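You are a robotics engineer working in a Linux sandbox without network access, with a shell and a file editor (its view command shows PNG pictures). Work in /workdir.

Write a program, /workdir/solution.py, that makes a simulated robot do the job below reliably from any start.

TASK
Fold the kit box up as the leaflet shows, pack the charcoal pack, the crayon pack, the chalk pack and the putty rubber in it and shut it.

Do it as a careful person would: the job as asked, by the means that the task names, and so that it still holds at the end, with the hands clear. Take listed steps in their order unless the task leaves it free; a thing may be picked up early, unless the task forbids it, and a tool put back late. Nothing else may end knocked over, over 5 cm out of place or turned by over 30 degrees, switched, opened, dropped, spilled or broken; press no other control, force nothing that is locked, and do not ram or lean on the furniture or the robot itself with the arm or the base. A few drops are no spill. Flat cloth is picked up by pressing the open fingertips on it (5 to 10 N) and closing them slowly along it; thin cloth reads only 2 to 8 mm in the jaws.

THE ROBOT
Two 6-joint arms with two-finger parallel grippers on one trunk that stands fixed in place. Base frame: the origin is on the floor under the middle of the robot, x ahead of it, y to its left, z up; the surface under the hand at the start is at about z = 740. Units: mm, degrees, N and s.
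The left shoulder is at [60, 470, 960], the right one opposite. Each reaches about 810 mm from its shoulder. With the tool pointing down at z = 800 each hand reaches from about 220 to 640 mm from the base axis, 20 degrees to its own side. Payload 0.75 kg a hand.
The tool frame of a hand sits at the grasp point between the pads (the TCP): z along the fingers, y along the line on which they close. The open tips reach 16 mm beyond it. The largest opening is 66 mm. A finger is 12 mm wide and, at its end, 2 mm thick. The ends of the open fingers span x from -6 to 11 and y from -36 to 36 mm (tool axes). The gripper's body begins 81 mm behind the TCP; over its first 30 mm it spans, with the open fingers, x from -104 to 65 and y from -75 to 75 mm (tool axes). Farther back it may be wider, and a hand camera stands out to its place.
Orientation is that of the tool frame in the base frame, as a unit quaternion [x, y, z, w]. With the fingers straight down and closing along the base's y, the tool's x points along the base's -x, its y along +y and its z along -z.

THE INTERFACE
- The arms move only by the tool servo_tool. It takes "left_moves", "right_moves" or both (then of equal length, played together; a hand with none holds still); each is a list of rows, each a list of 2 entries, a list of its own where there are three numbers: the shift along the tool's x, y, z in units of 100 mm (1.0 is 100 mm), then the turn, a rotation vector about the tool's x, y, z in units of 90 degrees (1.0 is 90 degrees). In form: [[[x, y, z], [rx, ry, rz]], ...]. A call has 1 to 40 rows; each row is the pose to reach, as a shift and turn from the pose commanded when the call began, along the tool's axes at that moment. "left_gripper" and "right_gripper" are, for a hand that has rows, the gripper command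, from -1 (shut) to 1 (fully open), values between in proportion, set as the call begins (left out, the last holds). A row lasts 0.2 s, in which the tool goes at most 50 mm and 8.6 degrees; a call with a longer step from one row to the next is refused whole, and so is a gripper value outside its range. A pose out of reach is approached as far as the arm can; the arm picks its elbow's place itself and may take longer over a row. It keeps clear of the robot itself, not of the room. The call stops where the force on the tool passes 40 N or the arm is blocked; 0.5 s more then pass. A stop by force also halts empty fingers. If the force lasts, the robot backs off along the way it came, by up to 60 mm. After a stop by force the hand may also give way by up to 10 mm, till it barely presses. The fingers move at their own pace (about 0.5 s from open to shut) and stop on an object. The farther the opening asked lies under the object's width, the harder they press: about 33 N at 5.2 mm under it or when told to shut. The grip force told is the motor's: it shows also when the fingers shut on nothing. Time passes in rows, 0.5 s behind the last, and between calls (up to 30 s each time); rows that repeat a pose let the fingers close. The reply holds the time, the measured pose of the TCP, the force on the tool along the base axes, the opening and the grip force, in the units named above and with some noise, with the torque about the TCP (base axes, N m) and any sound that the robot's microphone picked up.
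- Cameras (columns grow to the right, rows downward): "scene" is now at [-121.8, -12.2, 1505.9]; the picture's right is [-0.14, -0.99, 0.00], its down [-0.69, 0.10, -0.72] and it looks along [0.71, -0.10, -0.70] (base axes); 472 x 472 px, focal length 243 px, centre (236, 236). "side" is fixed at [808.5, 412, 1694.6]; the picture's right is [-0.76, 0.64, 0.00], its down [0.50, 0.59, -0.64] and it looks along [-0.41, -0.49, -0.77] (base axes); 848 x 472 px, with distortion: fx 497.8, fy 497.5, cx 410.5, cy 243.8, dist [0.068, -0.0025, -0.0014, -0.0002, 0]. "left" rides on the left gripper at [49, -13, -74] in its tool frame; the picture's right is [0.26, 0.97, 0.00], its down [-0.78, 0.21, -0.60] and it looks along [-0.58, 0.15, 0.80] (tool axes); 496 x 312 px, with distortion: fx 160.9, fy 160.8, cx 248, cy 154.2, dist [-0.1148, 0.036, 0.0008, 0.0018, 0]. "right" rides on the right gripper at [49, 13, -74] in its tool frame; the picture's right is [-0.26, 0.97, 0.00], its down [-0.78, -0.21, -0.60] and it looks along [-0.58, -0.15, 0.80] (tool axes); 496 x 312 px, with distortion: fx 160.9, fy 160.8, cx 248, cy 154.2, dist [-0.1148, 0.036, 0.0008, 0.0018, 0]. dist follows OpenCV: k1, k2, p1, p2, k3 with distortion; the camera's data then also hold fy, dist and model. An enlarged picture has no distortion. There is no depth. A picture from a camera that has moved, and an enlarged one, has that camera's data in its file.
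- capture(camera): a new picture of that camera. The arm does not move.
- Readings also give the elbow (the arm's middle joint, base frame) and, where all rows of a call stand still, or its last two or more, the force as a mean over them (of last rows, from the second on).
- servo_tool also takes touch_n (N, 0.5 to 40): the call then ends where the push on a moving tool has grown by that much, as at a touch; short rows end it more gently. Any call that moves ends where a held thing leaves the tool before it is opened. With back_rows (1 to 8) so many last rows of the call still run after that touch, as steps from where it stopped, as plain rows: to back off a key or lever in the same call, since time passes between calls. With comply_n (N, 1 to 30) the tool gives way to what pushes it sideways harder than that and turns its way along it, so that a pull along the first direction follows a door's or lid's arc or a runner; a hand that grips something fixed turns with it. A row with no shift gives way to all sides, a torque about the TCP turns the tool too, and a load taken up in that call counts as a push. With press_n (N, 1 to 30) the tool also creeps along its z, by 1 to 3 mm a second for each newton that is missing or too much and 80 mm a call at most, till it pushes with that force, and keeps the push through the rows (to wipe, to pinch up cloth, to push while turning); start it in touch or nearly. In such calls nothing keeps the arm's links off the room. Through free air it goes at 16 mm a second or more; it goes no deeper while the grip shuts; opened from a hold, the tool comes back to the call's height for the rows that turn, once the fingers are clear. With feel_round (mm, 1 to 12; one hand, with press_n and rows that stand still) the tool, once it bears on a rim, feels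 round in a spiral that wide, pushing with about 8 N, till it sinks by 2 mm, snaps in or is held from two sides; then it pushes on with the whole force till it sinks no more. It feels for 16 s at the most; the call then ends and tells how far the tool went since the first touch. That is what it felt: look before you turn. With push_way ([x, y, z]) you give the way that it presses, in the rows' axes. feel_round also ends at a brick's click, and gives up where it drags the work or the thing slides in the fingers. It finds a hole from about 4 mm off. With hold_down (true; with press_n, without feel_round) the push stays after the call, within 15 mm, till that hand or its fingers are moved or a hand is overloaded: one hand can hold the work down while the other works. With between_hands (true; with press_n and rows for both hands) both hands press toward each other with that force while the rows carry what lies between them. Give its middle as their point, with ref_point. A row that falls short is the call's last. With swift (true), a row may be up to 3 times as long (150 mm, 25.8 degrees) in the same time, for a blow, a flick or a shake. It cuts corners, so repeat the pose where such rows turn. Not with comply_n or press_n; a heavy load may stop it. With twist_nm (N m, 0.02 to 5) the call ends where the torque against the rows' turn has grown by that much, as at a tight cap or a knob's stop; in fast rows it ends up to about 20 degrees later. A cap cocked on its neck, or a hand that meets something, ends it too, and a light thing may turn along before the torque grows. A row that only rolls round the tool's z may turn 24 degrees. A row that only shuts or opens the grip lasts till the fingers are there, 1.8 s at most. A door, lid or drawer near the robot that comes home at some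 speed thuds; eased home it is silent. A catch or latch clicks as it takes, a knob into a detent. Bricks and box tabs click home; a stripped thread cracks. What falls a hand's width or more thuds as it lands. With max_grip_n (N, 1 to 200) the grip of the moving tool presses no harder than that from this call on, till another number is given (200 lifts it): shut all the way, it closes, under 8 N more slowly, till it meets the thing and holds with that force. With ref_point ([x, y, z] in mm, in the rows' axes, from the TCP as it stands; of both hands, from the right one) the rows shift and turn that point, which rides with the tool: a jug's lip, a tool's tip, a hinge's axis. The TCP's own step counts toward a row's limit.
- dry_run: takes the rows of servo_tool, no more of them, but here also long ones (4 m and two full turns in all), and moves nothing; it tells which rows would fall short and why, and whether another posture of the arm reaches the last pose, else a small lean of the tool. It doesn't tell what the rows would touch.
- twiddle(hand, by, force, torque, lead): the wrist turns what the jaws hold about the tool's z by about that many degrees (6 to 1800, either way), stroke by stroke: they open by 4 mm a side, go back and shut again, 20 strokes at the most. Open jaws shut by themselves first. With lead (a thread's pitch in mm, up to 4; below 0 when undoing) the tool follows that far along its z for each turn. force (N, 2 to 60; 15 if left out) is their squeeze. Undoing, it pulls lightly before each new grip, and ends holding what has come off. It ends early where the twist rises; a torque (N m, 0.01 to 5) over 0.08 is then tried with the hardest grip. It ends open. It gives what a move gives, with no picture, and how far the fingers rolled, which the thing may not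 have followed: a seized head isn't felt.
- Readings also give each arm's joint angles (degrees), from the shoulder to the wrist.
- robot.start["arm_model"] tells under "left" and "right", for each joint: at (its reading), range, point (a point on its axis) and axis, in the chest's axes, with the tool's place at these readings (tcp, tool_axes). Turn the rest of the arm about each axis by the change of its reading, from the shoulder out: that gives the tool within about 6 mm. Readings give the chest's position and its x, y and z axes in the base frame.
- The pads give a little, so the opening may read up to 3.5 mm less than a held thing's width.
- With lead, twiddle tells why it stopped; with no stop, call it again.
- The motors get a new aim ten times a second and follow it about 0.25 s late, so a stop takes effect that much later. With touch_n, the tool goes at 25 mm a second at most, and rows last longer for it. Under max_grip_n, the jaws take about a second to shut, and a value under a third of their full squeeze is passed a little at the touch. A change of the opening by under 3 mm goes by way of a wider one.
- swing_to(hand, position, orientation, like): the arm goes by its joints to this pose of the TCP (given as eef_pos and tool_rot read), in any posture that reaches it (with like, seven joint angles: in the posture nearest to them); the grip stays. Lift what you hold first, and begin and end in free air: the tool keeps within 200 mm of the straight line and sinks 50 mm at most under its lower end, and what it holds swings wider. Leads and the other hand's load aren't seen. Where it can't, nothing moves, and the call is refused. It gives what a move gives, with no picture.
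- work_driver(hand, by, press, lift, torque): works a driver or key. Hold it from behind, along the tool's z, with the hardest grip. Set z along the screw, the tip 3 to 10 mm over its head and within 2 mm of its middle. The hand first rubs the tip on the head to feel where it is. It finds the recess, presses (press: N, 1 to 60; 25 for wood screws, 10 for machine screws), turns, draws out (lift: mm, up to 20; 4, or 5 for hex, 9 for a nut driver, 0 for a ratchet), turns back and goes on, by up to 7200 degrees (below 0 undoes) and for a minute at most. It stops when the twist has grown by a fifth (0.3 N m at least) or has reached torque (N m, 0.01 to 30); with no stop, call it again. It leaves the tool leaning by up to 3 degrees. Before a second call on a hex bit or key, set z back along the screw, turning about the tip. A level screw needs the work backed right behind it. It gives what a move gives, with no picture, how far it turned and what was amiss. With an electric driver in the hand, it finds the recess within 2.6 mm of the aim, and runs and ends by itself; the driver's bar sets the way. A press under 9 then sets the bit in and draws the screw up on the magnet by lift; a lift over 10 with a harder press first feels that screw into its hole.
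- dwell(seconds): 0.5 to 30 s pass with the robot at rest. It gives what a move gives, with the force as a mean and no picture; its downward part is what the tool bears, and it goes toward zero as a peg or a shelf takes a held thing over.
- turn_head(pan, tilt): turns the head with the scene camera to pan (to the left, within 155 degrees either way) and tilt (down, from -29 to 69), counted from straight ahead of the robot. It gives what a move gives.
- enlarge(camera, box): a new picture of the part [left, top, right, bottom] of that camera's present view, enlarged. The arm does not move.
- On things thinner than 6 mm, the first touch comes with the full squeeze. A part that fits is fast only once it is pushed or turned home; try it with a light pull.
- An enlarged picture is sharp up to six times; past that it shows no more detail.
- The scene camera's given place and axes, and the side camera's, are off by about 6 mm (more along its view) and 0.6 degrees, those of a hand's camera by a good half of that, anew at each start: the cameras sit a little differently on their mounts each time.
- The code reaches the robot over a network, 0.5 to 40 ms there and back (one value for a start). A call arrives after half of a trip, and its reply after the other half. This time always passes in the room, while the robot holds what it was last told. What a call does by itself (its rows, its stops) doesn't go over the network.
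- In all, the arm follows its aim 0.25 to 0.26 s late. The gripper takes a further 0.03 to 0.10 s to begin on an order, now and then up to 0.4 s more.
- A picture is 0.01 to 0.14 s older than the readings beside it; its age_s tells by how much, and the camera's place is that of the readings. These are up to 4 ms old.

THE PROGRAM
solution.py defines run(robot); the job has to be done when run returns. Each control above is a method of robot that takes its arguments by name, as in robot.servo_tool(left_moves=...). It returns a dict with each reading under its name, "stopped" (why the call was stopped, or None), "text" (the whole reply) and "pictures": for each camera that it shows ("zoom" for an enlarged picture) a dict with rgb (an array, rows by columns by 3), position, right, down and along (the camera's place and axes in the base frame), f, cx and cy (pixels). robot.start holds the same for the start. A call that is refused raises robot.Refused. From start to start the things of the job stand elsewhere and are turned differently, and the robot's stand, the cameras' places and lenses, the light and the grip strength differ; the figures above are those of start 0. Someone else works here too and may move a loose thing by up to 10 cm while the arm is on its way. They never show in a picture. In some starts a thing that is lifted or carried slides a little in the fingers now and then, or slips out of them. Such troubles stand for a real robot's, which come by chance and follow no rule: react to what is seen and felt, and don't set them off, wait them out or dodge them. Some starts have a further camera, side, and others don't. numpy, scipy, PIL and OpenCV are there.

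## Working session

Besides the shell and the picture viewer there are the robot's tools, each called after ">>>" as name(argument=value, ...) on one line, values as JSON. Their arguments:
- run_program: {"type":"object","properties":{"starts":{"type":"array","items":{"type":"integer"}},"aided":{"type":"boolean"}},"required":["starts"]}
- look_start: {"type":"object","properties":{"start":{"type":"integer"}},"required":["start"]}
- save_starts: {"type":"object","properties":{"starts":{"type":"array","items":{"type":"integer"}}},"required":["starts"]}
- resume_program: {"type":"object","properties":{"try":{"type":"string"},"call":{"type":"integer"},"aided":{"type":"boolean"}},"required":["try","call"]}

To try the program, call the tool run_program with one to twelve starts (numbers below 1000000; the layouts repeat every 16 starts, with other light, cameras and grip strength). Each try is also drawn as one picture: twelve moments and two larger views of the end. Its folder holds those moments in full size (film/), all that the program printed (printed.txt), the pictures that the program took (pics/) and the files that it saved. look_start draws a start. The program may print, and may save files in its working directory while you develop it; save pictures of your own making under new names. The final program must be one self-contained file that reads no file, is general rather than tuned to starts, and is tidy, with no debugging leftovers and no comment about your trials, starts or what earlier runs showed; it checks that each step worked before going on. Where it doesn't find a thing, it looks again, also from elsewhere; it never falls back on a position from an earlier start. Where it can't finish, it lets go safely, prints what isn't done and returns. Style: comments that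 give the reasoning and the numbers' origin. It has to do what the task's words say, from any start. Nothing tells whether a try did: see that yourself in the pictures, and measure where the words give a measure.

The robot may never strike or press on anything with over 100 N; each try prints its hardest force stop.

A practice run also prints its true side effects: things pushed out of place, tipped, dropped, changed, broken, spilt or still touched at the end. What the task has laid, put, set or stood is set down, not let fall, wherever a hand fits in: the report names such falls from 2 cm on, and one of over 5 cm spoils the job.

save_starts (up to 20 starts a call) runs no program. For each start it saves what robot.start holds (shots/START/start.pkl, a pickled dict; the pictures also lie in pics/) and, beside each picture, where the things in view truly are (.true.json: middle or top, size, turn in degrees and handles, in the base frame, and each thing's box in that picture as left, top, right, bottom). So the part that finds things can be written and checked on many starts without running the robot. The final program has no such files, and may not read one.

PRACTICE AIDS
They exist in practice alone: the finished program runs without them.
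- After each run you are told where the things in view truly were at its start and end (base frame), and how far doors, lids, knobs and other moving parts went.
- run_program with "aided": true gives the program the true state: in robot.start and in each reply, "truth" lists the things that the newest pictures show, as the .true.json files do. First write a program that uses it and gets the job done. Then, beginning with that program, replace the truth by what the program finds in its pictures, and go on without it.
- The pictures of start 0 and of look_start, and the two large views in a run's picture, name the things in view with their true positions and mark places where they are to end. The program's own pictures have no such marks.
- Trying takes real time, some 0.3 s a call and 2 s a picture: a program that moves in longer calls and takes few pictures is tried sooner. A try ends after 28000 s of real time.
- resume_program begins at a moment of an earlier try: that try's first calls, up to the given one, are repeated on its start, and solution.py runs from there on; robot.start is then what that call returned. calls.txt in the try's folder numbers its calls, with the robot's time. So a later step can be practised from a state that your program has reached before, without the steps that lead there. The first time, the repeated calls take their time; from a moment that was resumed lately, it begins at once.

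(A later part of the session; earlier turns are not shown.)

```bash
cd /workdir && cat src/f_fold.py
```

```text
WIDTH = {'side+': 53, 'side-': 53, 'wing+': 45, 'wing-': 45, 'flap': 45, 'inner': 52}      # from crease to free edge
TILT = 27.
PRESS = 25.
# A crease is stiff for its first 15 degrees and then gives way at a steady torque, so of several creases in a row
# only the most loaded one bends.  The tables give angles of the front wall, its top and the inner wall.
FRONT = 'front', 'top', 'inner'
LIFT = [(0, 1, 4), (10, 5, 9), (25, 8, 13), (50, 7, 12), (82, 5, 10)]       # with the edge on one finger's pad
# Between the open fingers; with how far from its crease the inner wall is touched, and the tilt of the tool.
ROLL = [(42, 1, 7, 25, 50), (66, 3, 8, 27, 48), (91, 5, 10, 30, 45), (91, 45, 12, 32, 38), (91, 92, 14, 35, 22),
        (91, 95, 38, 37, 12), (91, 92, 62, 38, 4), (90, 90, 90, 38, 0)]


class Folder(Handler):

    def spots(self, name):
        """Places along a crease at which to take its panel, with their costs."""
        reach = 0 if name == 'inner' else 60 if 'side' in name else 30
        return [(spot, abs(spot) / 15) for spot in range(-reach, reach + 1, 30)]

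    def far_from(self, name):
        """Places on the base, with their costs, at which to hold it while a panel at one of its ends is folded."""
        end = np.sign(PANELS[name][1][1])
        return [(u, -end * v, abs(u) / 30 + v / 30) for u, v in product((0, 40, -40), (0, 30, 55))]

    def plan_crack(self, box, name):
        hinge, out, _ = box.crease(name)
        span = WIDTH[name] + 10

        def maker(spot, flip, lean):
            def pose(tilt, inward=0., down=0., shove=0.):
                """The tool is tilted about the inner fingertip, which stands 11 mm inside the crease."""
                tip = hinge + spot * np.cross(UP, out) - (11 + inward) * out + (HALF + 5.5 * abs(sind(lean))) * UP
                return tip_at(tip, tilted(out, tilt, flip) @ about_y(lean), -flip * span / 2, -down * UP - shove * out)
            return pose

        return self.best([Plan(hand, [(make(0, -7), box), (make(TILT), box)], span, abs(lean) / 6 + cost, make)
                          for hand, (spot, cost), flip, lean in product(self.hands, self.spots(name), (1, -1), (0, 12, -12))
                          for make in [maker(spot, flip, lean)]], NAMES)

    def crack(self, name):
        """Gives a flat panel a first bend, after which its edge stays high enough for a fingertip to get under it.

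        One fingertip presses the card down beside the crease, the other is closed on the cut edge and takes it up by
        friction as the tool tilts.  The edge slips at about 1.5 degrees for each newton on it, and 30 degrees are
        needed.  So the hand also shoves the box along the table: then the friction of the arm's joints cannot take
        the force off the edge.
        """
        box = self.known.box
        plan = self.plan_crack(box, name)
        hand, pose, span, out = plan.hand, plan.make, plan.opening, box.crease(name)[1]
        level = -np.degrees(np.arcsin(CARD_TOP / span))              # one tip on the card, the other on the table
        start, seat = (shifted(pose(level - 2, inward), span * sind(2) * UP) for inward in (-7, 0))
        self.make_room(plan)
        self.bring([(hand, backed(start), span)])
        # The outer tip first runs along the table against the edge, which puts the inner one right whatever the error.
        self.move(hand, [shifted(start, 7 * UP), start], step=14)
        self.move(hand, [start._replace(push=-2 * UP), seat._replace(push=-2 * UP - 3 * out)], step=4)
        self.move(hand, [pose(level - 1, 0, 4, 3), pose(level - 1, 0, PRESS, 6)])
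        down = PRESS + np.clip(PRESS - 1 - hand.force[2], 0, 12)     # a stretched arm loses much of it to friction
        # The load passes to the inner tip while the fingers close slowly, so that the outer one bites low on the edge.
        self.move(hand, [pose(tilt, 0, down, 8) for tilt in np.linspace(level - .7, level + 2, 6)], span - 18, max_grip_n=4)
        tilts = np.r_[level + 2:3:.7, 3:TILT:1.4, [TILT] * 8]
        way = [pose(tilt, tilt / 5, down, 10) for tilt in tilts]
        self.move(hand, way[:8], span - 22, max_grip_n=15)
        self.move(hand, way[8:])
        self.trace(hand, 'tilted', name, True)
        slipped = hand.width < WIDTH[name] - 10
        self.move(hand, [shifted(hand.now, 0)._replace(push=-5 * UP)])
        self.move(hand, [shifted(hand.aim, 0), shifted(hand.aim, 12 * UP)], span, max_grip_n=200)
        self.move(hand, [backed(hand.aim)])
        self.known.set_crease(name, 2 if slipped else 11, 4)
        self.known.place_box(*(box.origin - 10 * out)[:2], box.yaw, 7)
        return hand

    def plan_sweep(self, box, name, held):
        (hinge, out, _), parent = box.crease(name), PANELS[name][0]

        def maker(spot, flip, lean, tilt):
            R = tilted(-out, tilt, -flip) @ about_y(lean)
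            face = out * sind(tilt + 4) + UP * cosd(tilt + 4)            # the pad leans out by 4 degrees

            def pose(angle, along=0., across=0.):
                """The fingertip reaches 13 mm past the edge, and pushes along the panel and across it."""
                e, n = out * cosd(angle) + UP * sind(angle), UP * cosd(angle) - out * sind(angle)
                tip = hinge + spot * np.cross(UP, out) + WIDTH[name] * e - HALF * n - 13 * (face if angle < 86 - tilt else e)
                tip[2] = max(tip[2], TABLE)
                return tip_at(tip + 5.5 * abs(sind(lean)) * (face if angle < 90 else -n), R, flip * SLACK / 2,
                              across * n - along * e)
            return pose

        stages = [(angle, box.but({name: angle})) for angle in (40, 75, 110, held)]
        strokes = [Plan(hand, [(shifted(make(box.angles[name]), 10 * out), box)] + [(make(angle), b) for angle, b in stages],
                        SLACK, abs(lean) / 10 + cost + (14 - tilt) / 5, make)
                   for hand, (spot, cost), flip, lean, tilt
                   in product(self.hands, self.spots(name), (1, -1), (0, 20, -20, 35, -35), (7, 14))
                   for make in [maker(spot, flip, lean, tilt)]]
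        # The other hand presses on the neighbouring panel, clear of where this one comes down.
        (u, v), (du, dv) = PANELS[name][1:3]
        spots = [(u - far * du + aside * dv, v - far * dv + aside * du, far / 30 + abs(aside) / 15)
                 for far, aside in product((75, 110, 140), (0, 30, -30, 60, -60))]
        return self.best_pair(strokes, [n for n in NAMES if hangs_on(n, name)] + [parent],
                              self.holds(parent, spots, [box] + [b for _, b in stages]), [parent])

    def sweep(self, name, wanted):
        """Bends a panel on over with the pad of one finger, so far that it springs back to the wanted angle."""
        box, held = self.known.box, held_for(wanted) + 4             # the fingers and the box give way by 4 degrees
        stroke, hold = self.plan_sweep(box, name, held)
        hand, pose, out, start = stroke.hand, stroke.make, box.crease(name)[1], box.angles[name]
        spot = self.take_places(stroke, hold, shifted(stroke.stations[0][0], UP))
        arc = np.linspace(start, held, int((held - start) / 8) + 2)
        force = 14.
        self.held_move(hand, spot, [pose(angle, 5 * (angle < 55), min(2 + (angle - start) / 7, force)) for angle in arc], step=8)
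        for _ in range(4):
            miss = (pose(held).p - hand.now.p) @ (UP * cosd(held) - out * sind(held))
            force = np.clip(force + miss, 0, 22)
            self.held_move(hand, spot, [pose(held, 0, force)] * 7)
        self.trace(hand, 'held %.0f by %.1f N' % (held, force), name, True)
        self.held_move(hand, spot, [pose(angle) for angle in np.linspace(held, wanted - 15, 7)], step=14)
        self.let_go()
        self.known.set_crease(name, wanted, 12)
        for ear in CREASES:
            if PANELS[ear][0] == name:           # their feet were pressed on the front and back walls
                self.known.set_crease(ear, -10, 15)
        self.known.place_box(*self.known.state[BOX_AT:CREASE_AT], 5)
        return hand

    def plan_ear(self, box, name, held):
        hinge, out, inward = box.crease(name)
        rise, start = np.cross(out, inward) * np.sign(np.cross(out, inward)[2]), box.angles[name]

        def maker(swings, lean, flip):
            def pose(angle, force=0., clear=0.):
                """A high push would tip the side wall in, and the ear's foot would catch in the next crease."""
                e, n = out * cosd(angle) + inward * sind(angle), inward * cosd(angle) - out * sind(angle)
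                swing, far = np.interp(angle, (25, 100), swings), np.interp(angle, (25, 70), (52, 46))
                R = tilted(-out * cosd(swing) - unit(inward * [1, 1, 0]) * sind(swing), lean, flip)
                return against(hinge - 17 * rise + far * e - HALF * n, n, R, 0, force, clear)
            return pose

        stages = [(angle, box.but({name: angle})) for angle in (25, 60, 100, held)]
        strokes = [Plan(hand, [(make(start, 0, 18), box)] + [(make(angle), b) for angle, b in stages], 0,
                        (first + 40) / 4 + abs(last - 20) / 10 + (lean - 33) / 5, make)
                   for hand, first, last, lean, flip in product(self.hands, (-40, -25, -10, 5), (0, 20), (33, 42), (1, -1))
                   for make in [maker((first, last), lean, flip)]]
        strokes = [plan for plan in strokes if self.room(plan.hand.spheres(plan.stations[0][0], 0), box, ['front', 'back']) > 2]
        return self.best_pair(strokes, [name, PANELS[name][0], 'base', 'front', 'back'],
                              self.holds('base', self.far_from(name), [b for _, b in stages[-2:]]), ['base'])

    def fold_ear(self, name, wanted):
        """Pushes an ear round its upright crease with the shut fingers, tips first."""
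        box, held = self.known.box, held_for(wanted)
        stroke, hold = self.plan_ear(box, name, held)
        hand, pose, start = stroke.hand, stroke.make, box.angles[name]
        spot = self.take_places(stroke, hold, stroke.stations[0][0])
        force = 5.
        self.held_move(hand, spot, [pose(angle, force * (angle - start) / (held - start))
                                    for angle in np.linspace(start, held, int((held - start) / 8) + 2)])
        for _ in range(4):
            miss = (pose(held).p - hand.now.p) @ pose(held, 1).push
            force = np.clip(force + miss, -4, 14)
            self.held_move(hand, spot, [pose(held, force)] * 7)
        self.trace(hand, 'held %.0f by %.1f N' % (held, force), [name, PANELS[name][0]], True)
        self.held_move(hand, spot, [pose(angle) for angle in np.linspace(held, wanted - 25, 6)], step=14)
        self.let_go()
        self.known.set_crease(name, wanted, 10)
        self.known.place_box(*self.known.state[BOX_AT:CREASE_AT], 4)
        return hand

    def plan_hook(self, box, name):
        hinge, out, inward = box.crease(name)
        rise, start = np.cross(out, inward) * np.sign(np.cross(out, inward)[2]), box.angles[name]

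        def maker(R):
            def pose(angle, force=0., clear=0.):
                """13 mm behind their end the shut fingers are about 14 mm thick either way; there they meet the top edge."""
                e, n = out * cosd(angle) + inward * sind(angle), inward * cosd(angle) - out * sind(angle)
                return tip_at(hinge + 24 * rise + 33 * e - (9 + clear) * n + 14 * R[:, 2], R, 0, force * n)
            return pose

        strokes = [Plan(hand, [(make(start, 0, 14), box), (make(20), box.but({name: 20}))], 0, cost, make)
                   for hand in self.hands for R, cost in leaning(hand, hinge, (0, 15, 28, 38), (0, 30, -30))
                   for make in [maker(R)]]
        return self.best_pair(strokes, [name], self.holds('base', self.far_from(name), [box]), ['base'])

    def hook_ear(self, name):
        """Draws an ear that is bent backward in by its top edge; from behind it, the hand would be out of reach."""
        box = self.known.box
        stroke, hold = self.plan_hook(box, name)
        hand, pose = stroke.hand, stroke.make
        spot = self.take_places(stroke, hold, stroke.stations[0][0])
        self.held_move(hand, spot, [pose(angle, 3) for angle in np.r_[box.angles[name]:20:8, [20] * 12]])
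        self.trace(hand, 'hooked', [name], True)
        self.held_move(hand, spot, [pose(-5, 0, 3)])
        self.let_go()
        self.known.set_crease(name, 0, 10)

    def plan_square(self, box):
        def plans(name):
            hinge, out, _ = box.crease(name)
            away = (WIDTH[name] * max(cosd(box.angles[name]), 0) + 14) * out
            for hand, v, tilt, flip, lean in product(self.hands, (0, 50, -50), (0, 12), (1, -1), (0, 20, -20)):
                # The finger's back slopes by 22 degrees, and meets the wall's top edge 15 mm over the tip.
                point = hinge + v * np.cross(UP, out) + 38 * UP + (15 * sind(22 - tilt) - 5) * out
                pose = against(point, -out, tilted(-out, tilt, flip) @ about_y(lean))
                yield Plan(hand, [(pose, box), (shifted(pose, away), box)], 0, abs(v) / 30 + abs(lean) / 10)

        return self.best_pair(plans('side+'), NAMES, plans('side-'), NAMES)

    def square_sides(self):
        """Pushes both sides upright at once.  A crease has some 8 degrees of play, which folding the ears takes up
        outward; then the ears stand too high for the front to be rolled over them."""
        plans = self.plan_square(self.known.box)
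        hands, (inner, outer) = [plan.hand for plan in plans], zip(*([pose for pose, _ in plan.stations] for plan in plans))
        self.bring([(hand, backed(pose), 0) for hand, pose in zip(hands, outer)])
        self.move_together(hands, [outer], 18)
        self.move_together(hands, [inner] * 4, 6)
        for hand in hands: self.trace(hand, 'squared', ['side+', 'side-'], True)
        self.move_together(hands, [outer, [backed(pose) for pose in outer]])
        self.known.place_box(*self.known.state[BOX_AT:CREASE_AT], 5)

    def plan_raise(self, box):
        inward = box.way(0, 1)
        pad = UP * sind(41) - inward * cosd(41)                          # up along the lower finger's pad

        def maker(u, flip, lean):
            def lift(stage, along=0., across=0.):
                """Pose with the inner wall's edge on the lower finger's pad, and the box as it is then."""
                b = box.but(dict(zip(FRONT, along_table(LIFT, stage))))
                edge, (_, to_crease, normal) = b.on('inner', u, -213, -HALF), b.frames['inner'][0].T
                tip = edge + 14 * to_crease if to_crease[2] < -pad[2] else edge - min(14, (edge[2] - TABLE - 1) / pad[2]) * pad
                return tip_at(tip + 5.5 * abs(sind(lean)) * pad, tilted(inward, 45, flip) @ about_y(lean), -flip * SLACK / 2,
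                              along * to_crease + across * normal), b
            return lift

        strokes = [Plan(hand, [(shifted(lift(0)[0], -12 * inward), box), lift(2), lift(4)], SLACK, abs(lean) / 6 + abs(u) / 15, lift)
                   for hand, u, flip, lean in product(self.hands, (0, 15, -15), (1, -1), (0, 12, -12))
                   for lift in [maker(u, flip, lean)]]
        return self.best_pair(strokes, NAMES, self.holds('base', self.far_from('front'), [b for _, b in strokes[0].stations]), ['base'])

    def raise_front(self):
        """Lifts the front wall by the inner wall's edge, so far that both fingers can then get behind it."""
        box = self.known.box
        stroke, hold = self.plan_raise(box)
        hand, lift, inward = stroke.hand, stroke.make, box.way(0, 1)
        spot = self.take_places(stroke, hold, stroke.stations[0][0])
        names = ['front', 'top', 'inner', 'front ear+', 'front ear-', 'side+', 'side-']
        self.held_move(hand, spot, [lift(0, 3)[0]] + [lift(k, 3 * (k < 1.5), 1 + 1.5 * k)[0] for k in np.linspace(0, 2, 9)], step=6)
        self.trace(hand, 'lift 2', names, True)
        self.held_move(hand, spot, [lift(k, 0, 1 + 1.5 * k)[0] for k in np.r_[2:4:.25, [4] * 20]])
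        self.trace(hand, 'lift 4', names, True)
        self.held_move(hand, spot, [lift(3)[0], lift(2.6)[0], shifted(lift(2.6)[0], -50 * inward)], step=20)
        self.let_go()
        for name, angle in zip(FRONT, ROLL[0]):
            self.known.set_crease(name, angle, 8)
        self.known.place_box(*self.known.state[BOX_AT:CREASE_AT], 5)
        return hand

    def plan_roll(self, box):
        inward = box.way(0, 1)

        def maker(u, flip, lean):
            def roll(stage, force=0.):
                """Pose, box and opening with the upper tip on the inner wall and the lower behind the front wall."""
                *angles, far, tilt = along_table(ROLL, stage)
                b = box.but(dict(zip(FRONT, angles)))
                point, normal = b.on('inner', u, -161.4 - far, -HALF), b.frames['inner'][0][:, 2]
                opening = 47 if stage <= 4 else (point - b.on('front', u, -140, -HALF)) @ inward / cosd(tilt)
                return against(point, normal, tilted(inward, tilt, flip) @ about_y(lean), flip * opening / 2, force), b, opening
            return roll

        strokes = [Plan(hand, [(shifted(roll(0)[0], -30 * inward), box)] + [roll(stage)[:2] for stage in (1, 2, 4, 7)],
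                        47, abs(lean) / 6 + abs(u) / 15, roll)
                   for hand, u, flip, lean in product(self.hands, (0, 20, -20), (1, -1), (0, 15, -15))
                   for roll in [maker(u, flip, lean)]]
        return self.best_pair(strokes, NAMES, self.holds('base', self.far_from('front'), [b for _, b in strokes[0].stations]), ['base'])

    def roll_front(self):
        """Raises the front wall, and rolls its top and the inner wall over the ears till the tabs are home."""
        box = self.known.box
        stroke, hold = self.plan_roll(box)
        hand, roll = stroke.hand, stroke.make
        spot = self.take_places(stroke, hold, stroke.stations[0][0])
        names = ['front', 'top', 'inner']
        stages = 0, 4, 4.5, 5
        for last, stage in zip(stages, stages[1:]):
            way = [roll(k, np.interp(k, (0, 2, 3, 4, 5, 7), (0, 4, 7, 7, 5, 0)))[0] for k in np.linspace(last, stage, 4 if last else 17)]
            self.held_move(hand, spot, way[bool(last):], roll(stage)[2], step=10, max_grip_n=20)
        self.trace(hand, 'rolled', names, True)
        self.pinch_front(hand, spot)

    def pinch_front(self, hand, spot):
        """Pinches the inner wall against the ears and works it down till its tabs have caught in their slots."""
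        box, names = self.known.box, FRONT
        inward = box.way(0, 1)
        flip, u = np.sign(hand.aim.R[:, 1] @ inward), box.local(hand.aim.p)[0]

        def pose(slope, tilt, height, down=0.):
            """The inner tip touches the inner wall, which is slope degrees off upright; the outer pad the front wall."""
            tip = box.at(u, -93.2 + min(54 - height, 51.6 * cosd(slope)) * np.tan(np.radians(slope)), height)
            R = tilted(inward, tilt, flip)
            off = box.at(u, -103, 54.6 if tilt < -4 else height) - tip
            opening = -flip * off @ R[:, 1] + .07 * min(off @ R[:, 2], 0)
            return tip_at(tip, R, flip * opening / 2, -down * UP), opening

        # The tabs scrape the base from 21 degrees on, and only a push low on the wall gets them past that.
        first, opening = pose(30, -8, 8)
        self.held_move(hand, spot, [first], opening, step=8, max_grip_n=20)
        self.held_move(hand, spot, [pose(slope, -8, 8)[0] for slope in (22, 15, 7, 0, 0, 0, 0, 0)], 0, max_grip_n=200)
        self.trace(hand, 'pinched', names, True)
        self.held_move(hand, spot, [pose(0, 0, 14)[0]] * 3)
        # The hard pinch takes the tabs past their slots; eased to the three layers' thickness, they stand over them.
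        self.held_move(hand, spot, [pose(0, 0, 14)[0]] * 6, 9.3)
        for height, down in ((14, 10), (14, 20), (30, 0), (38, 0), (25, 10), (10, 10)):
            self.held_move(hand, spot, [pose(0, 0, height, down)[0]] * 3, step=5)
        self.trace(hand, 'worked down', names, True)
        self.held_move(hand, spot, [pose(0, 0, 10)[0]] * 3, 26)
        self.held_move(hand, spot, [hand.aim] * 2 + [backed(hand.aim)], OPEN, step=20)
        self.let_go()
        for name, angle in zip(FRONT, (90, 80, 100)):
            self.known.set_crease(name, angle, 8)

    def plan_press(self, box):
        point = box.at(0, -96.5, 58)
        return self.best([Plan(hand, [(tip_at(point, R), box)], 30, abs(tilt) / 3)
                          for hand, tilt, flip in product(self.hands, (0, 12, -12), (1, -1))
                          for R in [tilted(box.way(1, 0), 0, flip) @ about_y(tilt)]], NAMES)

    def press_front(self):
        """Presses on the front wall's top with both fingertips, and tells whether the tabs clicked home."""
        plan = self.plan_press(self.known.box)
        hand, top = plan.hand, plan.stations[0][0]
        self.make_room(plan)
        self.bring([(hand, shifted(top, 30 * UP), plan.opening)])
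        self.move(hand, [top], step=10)
        heard = [self.move(hand, [top._replace(push=-force * UP)] * 4)['text'] for force in (14, 28)]
        self.trace(hand, 'pressed', FRONT, True)
        self.move(hand, [top, backed(top)])
        return 'click' in ''.join(heard)
```

```bash
cd /workdir && cat src/g_lid.py tools/dev.py tools/x1.py tools/build.sh tools/tr.sh
```

```text
# While a fingertip pushes the lid over: angles of back wall and lid, the tip's distance from the lid's crease, and the
# tilt of the tool.  The back wall bends first, as it has the longer lever.
SWING = [(5, 0, 165, 58), (45, 8, 165, 58), (85, 14, 125, 52), (90, 35, 100, 46), (90, 60, 85, 42)]


class Closer(Folder):

    def plan_lift(self, box):
        def maker(name, flip, lean):
            def pose(angle, away=0.):
                """The fingertips reach 24 mm down on either side of a wing, and turn with it."""
                b = box.but({'back': angle})
                (_, out, up), sign, a = b.crease(name), np.sign(PANELS[name][1][0]), b.angles[name]
                R = tool_frame(-out * cosd(a) - up * sind(a), flip * out) @ about_y(lean)
                return tip_at(b.on(name, sign * 113, 285) - away * R[:, 2], R), b
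            return pose

        start = box.angles['back']
        strokes = [Plan(hand, [(make(start, 40)[0], box), make(start), make(30), make(60)], 30, abs(lean) / 15, make)
                   for hand, name, flip, lean in product(self.hands, ('wing+', 'wing-'), (1, -1), (0, 18, -18, 32, -32))
                   for make in [maker(name, flip, lean)]]
        return self.best_pair(strokes, ['wing+', 'wing-'], self.holds('base', self.far_from('back'), [box]), ['base'])

    def lift_lid(self):
        """Raises the back wall and the lid by one of its wings, so far that the fingers can then get under it."""
        box = self.known.box
        stroke, hold = self.plan_lift(box)
        hand, pose, start = stroke.hand, stroke.make, box.angles['back']
        spot = self.take_places(stroke, hold, stroke.stations[0][0])
        self.held_move(hand, spot, [pose(start)[0]])
        self.held_move(hand, spot, [hand.aim] * 5, 0, max_grip_n=15)
        self.trace(hand, 'pinched', ['back', 'lid'], True)
        self.held_move(hand, spot, [pose(angle)[0] for angle in np.r_[start:60:4, [60] * 25]], step=16)
        self.trace(hand, 'lifted', ['back', 'lid', 'wing+', 'wing-'], True)
        self.held_move(hand, spot, [pose(angle)[0] for angle in np.arange(56, 37, -4)], step=16)
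        self.held_move(hand, spot, [hand.aim] * 4 + [pose(38, 45)[0]], 30, step=15, max_grip_n=200)
        self.let_go()
        self.known.set_crease('back', 33, 6)
        self.known.set_crease('lid', 0, 4)

    def plan_swing(self, box):
        forward = box.way(0, -1)

        def maker(u, heading, lean):
            def swing(stage, force=0., clear=0.):
                back, lid, far, tilt = along_table(SWING, stage)
                b = box.but({'back': back, 'lid': lid})
                R, normal = turn(lean * forward) @ tilted(forward, tilt, 1) @ about_z(heading), b.frames['lid'][0][:, 2]
                # While the lid is low, its end lies on the side of the fingers.
                under = (193 - far) * np.tan(np.arcsin(max(0, -normal @ R[:, 2])))
                return against(b.on('lid', u, 154.6 + far, -HALF), normal, R, 0, force, under + clear), b
            return swing

        first = np.interp(box.angles['back'] + box.angles['lid'], [row[0] + row[1] for row in SWING], range(len(SWING)))
        strokes = [Plan(hand, [(shifted(make(first, 0, 4)[0], -45 * forward), box)]
                        + [make(stage) for stage in range(int(first) + 1, len(SWING))], 0, abs(lean) / 10 + abs(u) / 30, make)
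                   for hand, u, heading, lean in product(self.hands, (0, 40, -40), (90, -90), (0, 20, -20))
                   for make in [maker(u, heading, lean)]]
        spots = [(u, -158, abs(u) / 40) for u in (0, 40, -40, 70, -70)]
        return first, *self.best_pair(strokes, ['lid', 'flap'], self.holds('top', spots, [b for _, b in strokes[0].stations]),
                                      NAMES[:10])

    def plan_tuck(self, box):
        backward = box.way(0, 1)

        def maker(flip, lean):
            def corner(lid, opening=None, tilt=None, force=0.):
                """One fingertip lies on the lid; the other bends the flap to 105 degrees unless an opening is given."""
                b = box.but({'back': 88, 'lid': lid + 2, 'flap': 105})
                upper, lower = b.on('lid', 0, 312, -HALF), b.on('flap', 0, 377, -HALF)
                if tilt is None:
                    tilt = np.degrees(np.arctan2((upper - lower) @ UP, (upper - lower) @ backward))
                opening = opening or np.linalg.norm(upper - lower)
                R = tilted(backward, tilt, flip) @ about_y(lean)
                return tip_at(upper + 3 * abs(sind(lean)) * UP, R, flip * opening / 2, -force * UP), b, opening
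            return corner

        tucks = [Plan(hand, [make(60, 64)[:2], make(80)[:2], make(90, 64, 8)[:2]], 64, abs(lean) / 6, make)
                 for hand, flip, lean in product(self.hands, (1, -1), (0, 12, -12)) for make in [maker(flip, lean)]]
        stops = [Plan(hand, [(against(box.at(0, 104, 30), -backward, R, 0), tucks[0].stations[0][1])], 45, abs(tilt - 30) / 5)
                 for hand, tilt, heading in product(self.hands, (20, 30, 42), (90, -90))
                 for R in [tilted(-backward, tilt, 1) @ about_z(heading)]]
        return self.best_pair(tucks, NAMES, stops, NAMES)

    def shut_lid(self):
        """Pushes the lid over from behind, tucks the flap in and presses the lid home."""
        box = self.known.box
        (first, stroke, hold), (tuck, stop) = self.plan_swing(box), self.plan_tuck(box)
        rear, swing, front, corner, backward = stroke.hand, stroke.make, tuck.hand, tuck.make, box.way(0, 1)
        spot = self.take_places(stroke, hold, stroke.stations[0][0])
        names = ['back', 'lid', 'flap']
        self.held_move(rear, spot, [swing(first, 0, 4)[0]])
        self.held_move(rear, spot, [swing(k, 2)[0] for k in np.r_[first:4:.125, [4] * 3]], step=16)
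        for name, angle in (('back', 90), ('lid', 60)):
            self.known.set_crease(name, angle)
        self.trace(rear, 'swung', names, True)
        start = corner(60, 64)[0]
        self.move(front, [shifted(spot, 0), shifted(spot, 25 * UP - 50 * backward)])
        self.travel(front, shifted(start, -40 * start.R[:, 2] + 15 * UP), 64)
        self.move(front, [shifted(start, 15 * UP), corner(63, 64)[0]], step=12)
        self.trace(front, 'taken', names, True)
        behind = stop.stations[0][0]
        self.move(rear, [shifted(rear.aim, 20 * UP + 40 * backward)])
        self.travel(rear, shifted(behind, 30 * UP + 30 * backward), stop.opening)
        self.move(rear, [shifted(behind, 12 * backward), behind], step=12)
        self.trace(rear, 'stop', names, True)
        self.mark('ready')
        for opening in (55, corner(64)[2]):
            self.move(front, [corner(64, opening)[0]] * 2, opening)
        self.trace(front, 'bent', names, True)
        for a, b in ((64, 74), (74, 80)):
            self.move(front, [corner(lid)[0] for lid in np.linspace(a, b, 5)], step=6)
            self.trace(front, 'tucked %d' % b, names, True)
        self.move(front, [corner(80, corner(80)[2], 8)[0]])
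        self.move(front, [corner(81, 64, 8)[0]] * 2, 64)
        self.trace(front, 'opened', names, True)
        self.move(front, [corner(90, 64, 8, 3)[0]] * 20, step=6)
        self.trace(front, 'home', names, True)
        self.move(front, [corner(90, 64, 8)[0], corner(85, 64, 8)[0]], step=4)
        self.trace(front, 'off', names, True)
        self.move(rear, [shifted(behind, 15 * backward)])
        self.let_go()
        self.known.set_crease('lid', 90, 6)


Job = Closer
# ---- development only
import pickle, time, os
np.set_printoptions(precision=1, suppress=True, linewidth=200)
TRUE_NAMES = {'side+': 'right side', 'side-': 'left side', 'front ear+': 'right front ear', 'front ear-': 'left front ear',
              'back ear+': 'right back ear', 'back ear-': 'left back ear', 'front': 'front wall', 'top': 'wall top',
              'inner': 'inner wall', 'back': 'back wall', 'lid': 'lid', 'wing+': 'right lid wing', 'wing-': 'left lid wing', 'flap': 'lid flap'}
BASE = Job if 'Job' in globals() else Folder


class Dev(BASE):
    def __init__(s, robot, resume=None):
        s.n = 0; s.truth = {}; s.t = 0; s.marks = {}; s.log = []
        if resume:
            run, mark = resume
            import glob
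            d = pickle.load(open(glob.glob(f'/workdir/runs/{run}_*/marks.pkl')[0] if '_' not in run else f'/workdir/runs/{run}/marks.pkl', 'rb'))
            s.marks = {k: v for k, v in d.items() if k <= mark}; st = pickle.loads(d[mark])
            s.robot = robot; s.known = Estimate(); s.known.__dict__.update(st.pop('known'))
            s.hands = Hand('left', s.known), Hand('right', s.known)
            for h, v in zip(s.hands, st.pop('hands')):
                h.__dict__.update(v); h.aim = Pose(*h.aim); h.sent = Pose(*h.sent)
            s.last_view = {}
            for k, v in st.pop('last_view').items():
                s.last_view[k] = View.__new__(View); s.last_view[k].__dict__.update(v)
            s.__dict__.update(st); s.n = mark
        else:
            super().__init__(robot); s.take(robot.start)
        s.t0 = time.time()

    def mark(s, text=''):
        st = {k: v for k, v in s.__dict__.items() if k not in ('robot', 'marks', 'log', 't0')}
        st['known'] = dict(s.known.__dict__, built=(None, None))
        st['hands'] = [{k: tuple(v) if k in ('aim', 'sent') else v for k, v in h.__dict__.items() if k != 'known'} for h in s.hands]
        st['last_view'] = {k: {a: b for a, b in v.__dict__.items() if a not in ('rgb', 'warmth', 'green', 'light')} for k, v in s.last_view.items()}
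        s.marks[s.n] = pickle.dumps(st); pickle.dump(s.marks, open('marks.pkl', 'wb')); pickle.dump(s.log, open('log.pkl', 'wb'))
        print(f'== MARK {s.n} t={s.t:.0f} real={time.time()-s.t0:.0f} {text}')

    def take(s, r):
        s.t = r.get('t', s.t); s.grasp = {k: r.get(k + '_grasp_force', getattr(s, 'grasp', {}).get(k)) for k in ('left', 'right')}
        for t in r.get('truth') or []: s.truth[t['name']] = dict(t, n=s.n)
        extra = [l for l in r['text'].split('\n') if not l.startswith(('t:', 'left_', 'right_', 'chest', 'head', 'stops so')) and 'joints allow' not in l and l.strip()]
        if extra and s.n and not r.get('pictures') and not r.get('stopped'): print('TEXT', s.n, extra)
        if 'left_eef_pos' in r and s.n:
            for h in s.hands: s.log.append((s.n, h.side, h.read, tuple(getattr(s, 'sending', {}).get(h.name, h.sent)), h.force, r[h.name + '_moment'], h.aim.push))
        if r.get('stopped'): print('STOP', s.n, r['stopped'])

    def call(s, control, **kw):
        s.n += 1; s.sending = {}
        for h in s.hands:
            if control == 'servo_tool' and h.name + '_moves' in kw:
                t, w = kw[h.name + '_moves'][-1]; s.sending[h.name] = (h.sent.p + h.sent.R @ t * 100, h.sent.R @ turn(np.array(w) * 90))
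        try: r = super().call(control, **kw)
        except s.robot.Refused as e:
            print('REFUSED', s.n, control, str(e)[:150]); raise
        s.take(r); return r

    def view_of(s, camera, picture):
        v = super().view_of(camera, picture); v.n = s.n; v.source = picture; return v

    def update(s, views, reaches):
        rec = dict(n=s.n, state=s.known.state.copy(), cov=s.known.cov.copy(), reaches=reaches, truth=dict(s.truth),
                   views=[(v.camera, v.source, v.joints, v.spheres) for v in views])
        ok = super().update(views, reaches)
        rec['after'] = s.known.state.copy(); pickle.dump(rec, open(f'look{s.n:04d}.pkl', 'wb'))
        s.compare('update %s' % ok, views[0].n); return ok

    def true_angle(s, name):
        t = s.truth.get('kit box ' + TRUE_NAMES[name]); return t and (t['now'], t['n'])

    def compare(s, text, since=0):
        b = s.known.box; t = s.truth.get('kit box'); out = f'[{s.n}] {text} box {b.origin[:2]} {b.yaw:.1f}'
        if t: out += f" true {t['centre'][:2]} {t['yaw']} tilt {t['tilt']}"
        for k in CREASES:
            a = s.true_angle(k); a = a[0] if a and a[1] >= since else None
            if abs(b.angles[k]) > 1.5 and a is not None or (a is not None and abs(a) > 1.5): out += f' | {k} {b.angles[k]:.0f}/{a:.0f}'
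        print(out)

    def peek(s, point, half=90, cam='side'):
        if cam == 'side' and not hasattr(s, 'side'):
            s.side = None
        c = s.side if cam == 'side' and s.side else None
        if c is None: return s.close_up(np.array([point - half, point + half]))
        d = point - c['position']; z = d @ c['along']; u = c['cx'] + c['f'] * (d @ c['right']) / z; v = c['cy'] + c['f'] * (d @ c['down']) / z
        k = c['f'] * half / z; H, W = c['shape']
        s.call('enlarge', camera='side', box=[int(max(0, u - k * W / H)), int(max(0, v - k)), int(min(W, u + k * W / H)), int(min(H, v + k))])

    def zoom(s, hand, point, half=16):
        pic = s.call('capture', camera=hand.name)['pictures'][hand.name]
        v = s.view_of(hand.name, pic); eye, axes = v.pose(s.known.state)
        uv = cv2.projectPoints(((point - eye) @ axes)[None], np.zeros(3), np.zeros(3), np.array([[pic['f'], 0, pic['cx']], [0, pic['fy'], pic['cy']], [0, 0, 1]]), np.array(pic['dist'], float))[0].ravel()
        k = pic['f'] * half / ((point - eye) @ axes[:, 2])
        s.call('enlarge', camera=hand.name, box=[int(np.clip(x, 0, m)) for x, m in zip(np.r_[uv - [1.6 * k, k], uv + [1.6 * k, k]], (496, 312) * 2)])

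    def trace(s, hand, text, name=None, picture=False):
        b = s.known.box; now = hand.now; extra = ''
        if picture or PEEK:
            s.peek(now.p)
            for k in ([name] if isinstance(name, str) else name or []):
                a = s.true_angle(k); extra += f' {k}={a[0]:.1f}' if a and a[1] == s.n else f' {k}=?'
            t = s.truth.get('kit box')
            if t and t['n'] == s.n: extra += f" box {t['centre']} {t['yaw']} {t['tilt']}"
        print(f'[{s.n}] {hand.name[0]} {text}: err', (now.p - hand.aim.p) @ b.axes, 'F', hand.force @ b.axes, f'w {hand.width} g {s.grasp[hand.name]}' + extra)

    def sync_truth(s, *names):
        for k in names:
            a = s.true_angle(k)
            if a: s.known.set_crease(k, a[0], 3)

PEEK = False
def begin(robot, resume=None):
    d = Dev(robot, resume)
    c = robot.start.get('pictures', {}).get('side')
    if c and not resume: d.side = dict({k: np.array(v) for k, v in c.items() if k != 'rgb'}, shape=c['rgb'].shape[:2])
    return d


def quiet(f):
    """keeps the reply short: the print-out goes to a file"""
    def run(robot):
        import sys, traceback
        out = sys.stdout; sys.stdout = open('trace.txt', 'w', buffering=1)
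        try: f(robot)
        except BaseException:
            tb = traceback.format_exc(); print(tb); sys.stdout = out; print(tb[-100:])
        sys.stdout = out
    return run
def check(d, *names):
    n = d.n
    for k in names:
        if (d.true_angle(k) or (0, 0))[1] <= n:
            d.peek(np.mean([d.known.box.on(k, *c) for c in PANELS[k][3]], 0), 60)
    views = [d.picture(k.name) for k in d.hands]
    d.sync_truth(*[k for k in CREASES if (d.true_angle(k) or (0, 0))[1] > n and (k in names or abs(d.true_angle(k)[0]) > 2)])
    t = d.truth['kit box']
    if np.linalg.norm(d.known.box.origin[:2] - t['centre'][:2]) > 8: d.known.place_box(*t['centre'][:2], t['yaw'], 3)
    if not d.update(views, (12, 8, 5, 3)): d.update(d.survey(d.hands[1], [d.known.box.at(0, 100)], 2), (20, 12, 8, 5, 3))
    d.mark(names[0])

def shift(d, *place):
    d.drag(*place); d.overview(); d.update([d.close_up(d.known.box.edges()[0])] + d.survey(d.hands[1], [d.known.box.at(0, 100)], 2), (20, 12, 8, 5, 3)); d.mark('moved')

def crack(d, name):
    for _ in range(3):
        d.crack(name); check(d, name)
        if d.known.box.angles[name] > 4: return
    raise Trouble('no crack')

def panel(d, name, wanted):
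    crack(d, name); d.sweep(name, wanted); check(d, name, *[k for k in CREASES if PANELS[k][0] == name])

def ear(d, name, wanted):
    if d.known.box.angles[name] < -20: d.hook_ear(name); check(d, name)
    d.fold_ear(name, wanted); check(d, name, PANELS[name][0])



@quiet
def run(robot):
    d = begin(robot, ('068', 357)) if robot.start['t'] else begin(robot)
    d.sweep('flap', 76); check(d, 'flap'); panel(d, 'wing+', 92)
    shift(d, 400, 15, 180)
    d.lift_lid(); check(d, 'back', 'lid', 'wing+', 'wing-')
    d.shut_lid(); d.wait(10); check(d, 'back', 'lid', 'flap')
#!/bin/bash
cd /workdir; cat src/a_geom.py src/b_card.py src/c_see.py src/c2_find.py src/d_move.py src/d2_look.py src/e_*.py src/f_*.py $(ls src/[g-z]_*.py 2>/dev/null) "$@" > solution.py; python -m py_compile solution.py
#!/bin/bash
# short trace of a run: tr.sh NNN [tail lines] [start]
f=$(ls /workdir/runs/$1_start${3:-*}/trace.txt | head -1)
sed 's/front ear/fe/g; s/back ear/be/g; s/side/s/g; s/  */ /g; s/\[ /[/g; s/\.0\b//g; s/ true / T/; s/ tilt 0//' $f | grep -v '^ *File\|^ *~\|^ *\^' | tail -${2:-60} | cut -c1-${W:-210}
```

```bash
cd /workdir && cat tools/mock2.py tools/offline.py tools/feas.py tools/load.py tools/mont.py; ls runs | tail -20; ls shots; ls shots/4; cat shots/4/pics/000_scene.true.json | head -c 3500
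```

```text
"""kinematic stand-in with a flat-shaded rendering: catches crashes before a real try"""
import sys, pickle, json, glob, runpy, numpy as np, cv2, os
from scipy.spatial.transform import Rotation as Rot
G={}; exec(open('/workdir/solution.py').read(),G)
class Refused(Exception): pass
class Mock:
    Refused=Refused
    def __init__(s,n):
        s.start=pickle.load(open(f'/workdir/shots/{n}/start.pkl','rb')); s.t=0; s.st={}; s.mount={}; s.calls=0
        T={t['name']:t for f in glob.glob(f'/workdir/shots/{n}/pics/*.true.json') for t in json.load(open(f))['things']}
        s.box=G['Box'](*T['kit box']['centre'][:2],T['kit box']['yaw'],{}); s.follow=None
        for h,side in (('left',1),('right',-1)):
            p,R=np.array(s.start[h+'_eef_pos']),Rot.from_quat(s.start[h+'_tool_rot']).as_matrix(); q=G['arm_joints'](side,p,R)[0]
            cp,cR=G['arm_chain'](side,q-G['joint_load'](side,q)[0])[:2]; s.st[h]=dict(p=cp,R=cR,w=66.,qm=q,side=side)
            c=s.start['pictures'][h]; s.mount[h]=((np.array(c['position'])-p)@R,R.T@np.column_stack([c['right'],c['down'],c['along']]))
    def upd(s,h):
        a=s.st[h]; q,m=G['arm_joints'](a['side'],a['p'],a['R'])
        if m<-4: print('!! limit',h,q,m)
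        sag,f=G['joint_load'](a['side'],q); a['qm']=np.clip(a['qm'],q+sag-f,q+sag+f)
    def pose(s,h): return G['arm_chain'](s.st[h]['side'],s.st[h]['qm'])[:2]
    def reply(s):
        s.calls+=1; r=dict(s.start); r['t']=s.t; r['text']=''; r['pictures']={}
        for h,a in s.st.items():
            p,R=s.pose(h); low=min((p+R@np.array([2.5,k*a['w']/2,16]))[2] for k in (-1,1)); d=max(0,743-low)
            r[h+'_eef_pos']=(p+[0,0,d]).tolist(); r[h+'_tool_rot']=Rot.from_matrix(R).as_quat().tolist(); r[h+'_width']=a['w']; r[h+'_ft_force']=[0,0,d]
        return r
    def swing_to(s,hand,position,orientation,like=None):
        a=s.st[hand]; a['p']=np.array(position); a['R']=Rot.from_quat(orientation).as_matrix(); s.upd(hand); s.t+=1; return s.reply()
    def servo_tool(s,**kw):
        for h,a in s.st.items():
            if h+'_moves' not in kw: continue
            p0,R0=a['p'],a['R']; assert 1<=len(kw[h+'_moves'])<=40
            for t,w in kw[h+'_moves']:
                p=p0+R0@np.array(t)*100; R=R0@Rot.from_rotvec(np.array(w)*np.pi/2).as_matrix()
                if np.linalg.norm(p-a['p'])>50 or np.degrees(Rot.from_matrix(a['R'].T@R).magnitude())>8.6: raise Refused('row too long')
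                a['p'],a['R']=p,R; s.upd(h)
            if h+'_gripper' in kw: a['w']=(kw[h+'_gripper']+1)*33
            n=len(kw[h+'_moves'])
        s.t+=.5+.2*n; return s.reply()
    def draw(s,c):
        import gc
        if s.follow is None: s.follow=[o for o in gc.get_objects() if isinstance(o,G['Rig'])][0]
        box=s.follow.known.box if s.follow.box_found and s.calls>12 else s.box
        H,W=c['rgb'].shape[:2]; im=np.zeros((H,W,3),np.uint8); im[:]=(90,110,135); A=np.column_stack([c['right'],c['down'],c['along']])
        uv=np.stack(np.meshgrid(np.arange(W)+.5,np.arange(H)+.5),-1).reshape(-1,2); rays=np.c_[(uv-[c['cx'],c['cy']])/c['f'],np.ones(len(uv))]@A.T
        im.reshape(-1,3)[np.isfinite(box.first_hit(np.array(c['position']),rays))]=(170,135,95)
        return dict({k:v for k,v in c.items() if k not in('dist','fy')},rgb=im)
    def capture(s,camera):
        r=s.reply(); c=dict(s.start['pictures'][camera])
        if camera in s.st:
            p,R=s.pose(camera); A=R@s.mount[camera][1]; c.update(position=p+R@s.mount[camera][0],right=A[:,0],down=A[:,1],along=A[:,2])
        r['pictures']={camera:s.draw(c)}; return r
    def enlarge(s,camera,box):
        r=s.reply(); c=dict(s.start['pictures'][camera]); k=c['rgb'].shape[1]/(box[2]-box[0])
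        c.update(f=c['f']*k,cx=(c['cx']-box[0])*k,cy=(c['cy']-box[1])*k); r['pictures']={'zoom':s.draw(c)}; return r
    def dwell(s,seconds): s.t+=seconds; return s.reply()
    def turn_head(s,pan,tilt): return s.reply()
if __name__=='__main__':
    os.makedirs('/tmp/mock',exist_ok=True); os.chdir('/tmp/mock')
    m=Mock(int(sys.argv[1])); G['run'](m); print('mock ok, t=',m.t,'calls',m.calls)
exec(open('/workdir/tools/load.py').read())
class Fake:
    class Refused(Exception): pass
    def __init__(s,n): s.start=pickle.load(open(f'/workdir/shots/{n}/start.pkl','rb'))
def planner(n=4,leaflet=True):
    J=(Job if 'Job' in globals() else Folder)(Fake(n)); J.box_found=True
    if leaflet:
        T=truth_of(n); L=[t for k,t in T.items() if 'leaflet' in k or 'sheet' in k or 'instr' in k]
        J.leaf=L
    return J
def put(J,x,y,yaw,angles):
    J.known.place_box(x,y,yaw)
    for k in CREASES: J.known.set_crease(k,angles.get(k,0))
    return J.known.box
def resumed(run,mark,n=4):
    J=planner(n); d=pickle.load(open(glob.glob(f'/workdir/runs/{run}_*/marks.pkl')[0],'rb')); st=pickle.loads(d[mark])
    J.known.__dict__.update(st['known'])
    for h,v in zip(J.hands,st['hands']):
        h.__dict__.update(v); h.aim=Pose(*h.aim); h.sent=Pose(*h.sent)
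    J.leaflet=st['leaflet']; return J
exec(open('/workdir/tools/offline.py').read())
import sys
J=planner(4)
last={}
orig=J.ranked
def rk(plans,touched,*a,**k):
    r=orig(plans,touched,*a,**k); last.setdefault('w',[]).append(r[0][0] if r else None)
    if not r: raise Trouble('x')
    return r
J.ranked=rk
def steps(far):
    near='+' if far=='-' else '-'
    S=[]; A={}
    def add(label,f,**after):
        S.append((label,f,dict(A))); A.update({k.replace('_',' ').replace('F',far).replace('N',near):v for k,v in after.items()})
    for s,k in ((far,'F'),(near,'N')):
        add('cs'+k,lambda b,s=s:J.plan_crack(b,'side'+s),**{'side'+k:11}); add('ws'+k,lambda b,s=s:J.plan_sweep(b,'side'+s,155),**{'side'+k:88,'front_ear'+k:-10,'back_ear'+k:-10})
    for e in ('front','back'):
        for s,k in ((far,'F'),(near,'N')): add(e[0]+'e'+k,lambda b,s=s,e=e:J.plan_ear(b,e+' ear'+s,143),**{e+'_ear'+k:84})
    add('ci',lambda b:J.plan_crack(b,'inner'),inner=6); add('rai',J.plan_raise,front=42,inner=10); add('sq',J.plan_square); add('rol',J.plan_roll,front=90,top=90,inner=90); add('prs',J.plan_press)
    for n,k,w in (('wing'+far,'wingF',98),('flap','flap',78),('wing'+near,'wingN',98)):
        add('c'+k[0]+k[-1],lambda b,n=n:J.plan_crack(b,n),**{k:11}); add('w'+k[0]+k[-1],lambda b,n=n,w=w:J.plan_sweep(b,n,held_for(w)),**{k:w})
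    add('lif',J.plan_lift,back=12); add('swi',J.plan_swing); add('tuc',J.plan_tuck)
    return S
def feas(place):
    out=[]
    for label,f,A in steps('-' if abs(place[2])>90 else '+'):
        last.clear()
        try: f(put(J,*place,A)); out.append('%3.0f'%min(last['w']))
        except Trouble as e: out.append('  .' if last['w'][-1] is None else '  p')
    return ' '.join(out)
if __name__=='__main__':
    print(' '*16,' '.join(s[0].rjust(3) for s in steps('-')))
    for place in eval(sys.argv[1]): print(str(place).replace(' ','').ljust(16),feas(place),flush=True)
import glob
SRC=''.join(open(f).read() for f in [f'/workdir/src/{n}.py' for n in 'a_geom b_card c_see c2_find d_move d2_look'.split()]+sorted(glob.glob('/workdir/src/[e-z]_*.py')))
exec(SRC)
import pickle, json, time
np.set_printoptions(precision=1,suppress=True,linewidth=200)
def truth_of(n):
    T={}
    for f in glob.glob(f'/workdir/shots/{n}/pics/*.true.json'):
        for t in json.load(open(f))['things']: T[t['name']]=t
    return T
import sys
from PIL import Image, ImageDraw
def mont(files,out,cols=3,w=560):
    ims=[Image.open(f).convert('RGB') for f in files]
    ims=[im.resize((w,int(im.height*w/im.width)),Image.LANCZOS) for im in ims]
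    h=max(im.height for im in ims); rows=(len(ims)+cols-1)//cols
    W=Image.new('RGB',(w*cols,h*rows))
    for i,im in enumerate(ims):
        ImageDraw.Draw(im).text((3,3),files[i].split('/')[-1][:-4],fill=(255,255,0)); W.paste(im,((i%cols)*w,(i//cols)*h))
    W.save(out)
if __name__=='__main__':
    mont(sys.argv[3:],'/workdir/pics/m.png',int(sys.argv[1]),int(sys.argv[2]))
052_start4
053_start4
054_start4
055_start4
056_start4
057_start4
058_start4
059_start4
060_start4
061_start4
062_start4
063_start4
064_start4
065_start4
066_start4
067_start4
068_start4
069_start4
070_start4
071_start4
0
1
10
100
11
117
12
13
134
14
15
151
168
185
2
202
219
236
253
270
287
3
304
321
338
355
4
5
6
7
8
9
pics
start.pkl
{"time_s": 0.0, "things": [{"name": "kit box", "centre": [412.0, 35.0, 741.0], "size": [193.0, 203.0, 3.0], "yaw": -165.0, "tilt": 0, "foot_top_z": [740.0, 743.0], "box": [196, 182, 254, 229]}, {"name": "charcoal pack", "centre": [512.0, 430.0, 749.0], "size": [135.0, 36.0, 18.0], "yaw": -65.0, "tilt": 0, "foot_top_z": [740.0, 758.0], "box": [118, 177, 151, 195]}, {"name": "kit box inside", "top": [413.0, 33.0, 743.0], "size": [166.0, 166.0], "yaw": -165.0}, {"name": "crayon pack", "centre": [650.0, 365.0, 748.0], "size": [98.0, 52.0, 17.0], "yaw": 138.0, "tilt": 0, "foot_top_z": [740.0, 757.0], "box": [142, 154, 166, 173]}, {"name": "chalk pack", "centre": [631.0, -557.0, 750.0], "size": [86.0, 44.0, 20.0], "yaw": 45.0, "tilt": 0, "foot_top_z": [740.0, 760.0], "box": [338, 155, 360, 171]}, {"name": "putty rubber", "centre": [500.0, -499.0, 749.0], "size": [46.0, 40.0, 18.0], "yaw": 42.0, "tilt": 0, "foot_top_z": [740.0, 758.0], "box": [337, 178, 352, 191]}, {"name": "kit box front wall", "centre": [378.0, 158.0, 741.0], "moves": "turns", "axis": [0.96, 0.27, 0.0], "pivot":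 [385.0, 133.0, 741.0], "now": -0.0, "shut_open": [90.0, 0.0], "box": [184, 192, 206, 232]}, {"name": "kit box wall top", "centre": [370.0, 187.0, 741.0], "moves": "turns", "axis": [0.96, 0.27, 0.0], "pivot": [371.0, 184.0, 741.0], "now": -0.0, "shut_open": [90.0, 0.0], "box": [183, 195, 193, 232]}, {"name": "kit box right lid wing", "centre": [371.0, -241.0, 741.0], "handles": [[359.0, -257.0, 741.0]], "moves": "turns", "axis": [-0.27, 0.96, 0.0], "pivot": [391.0, -232.0, 741.0], "now": 0.0, "shut_open": [90.0, 0.0], "box": [268, 202, 308, 218]}, {"name": "kit box right back ear", "centre": [328.0, -121.0, 741.0], "handles": [[338.0, -142.0, 741.0]], "moves": "turns", "axis": [-0.96, -0.27, 0.0], "pivot": [319.0, -93.0, 741.0], "now": 0.0, "shut_open": [90.0, 0.0], "box": [254, 213, 271, 227]}, {"name": "kit box inner wall", "centre": [362.0, 215.0, 741.0], "handles": [[357.0, 233.0, 741.0]], "moves": "turns", "axis": [0.96, 0.27, 0.0], "pivot": [369.0, 190.0, 741.0], "now": 0.0, "shut_open": [90.0, 0.0], "box": [171, 196, 191, 234]}, {"name": "kit box lid", "centre": [479.0, -207.0, 741.0], "moves": "turns", "axis": [-0.96, -0.27, 0.0], "pivot": [454.0, -114.0, 741.0], "now": 0.0, "shut_open": [90.0, 0.0], "box": [252, 171, 309, 212]}, {"name": "kit box left front ear", "centre": [497.0, 190.0, 741.0], "handles": [[481.0, 210.0, 741.0]], "moves": "turns", "axis": [0.96, 0.27, 0.0], "pivot": [505.0, 162.0, 741.0], "now": -0.0, "shut_open": [90.0, 0.0], "box": [182, 183, 197, 195]}, {"name": "kit box back wall", "centre": [447.0, -89.0, 741.0], "moves": "turns", "axis": [-0.96, -0.27, 0.0], "pivot": [439.0, -63.0, 741.0], "now": -0.0, "shut_open": [90.0, 0.0], "box": [241, 179, 267, 216]}, {"name": "kit box right front ear", "centre": [260.0, 125.0, 741.0], "handles": [[258.0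, 148.0, 741.0]], "moves": "turns", "axis": [0.96, 0.27, 0.0], "pivot": [267.0, 96.0, 741.0], "now": -0.0, "shut_open": [90.0, 0.0], "box": [192, 229, 210, 242]}, {"name": "kit box left side", "centre": [531.0, 68.0, 741.0], "moves": "turns", "axis": [0.27, -0.96, 0.0], "pivot": [505.0, 60.0, 741.0], "now": 0.0, "shut_open": [90.0, 0.0], "box": [195, 174, 240, 192]}]}
```

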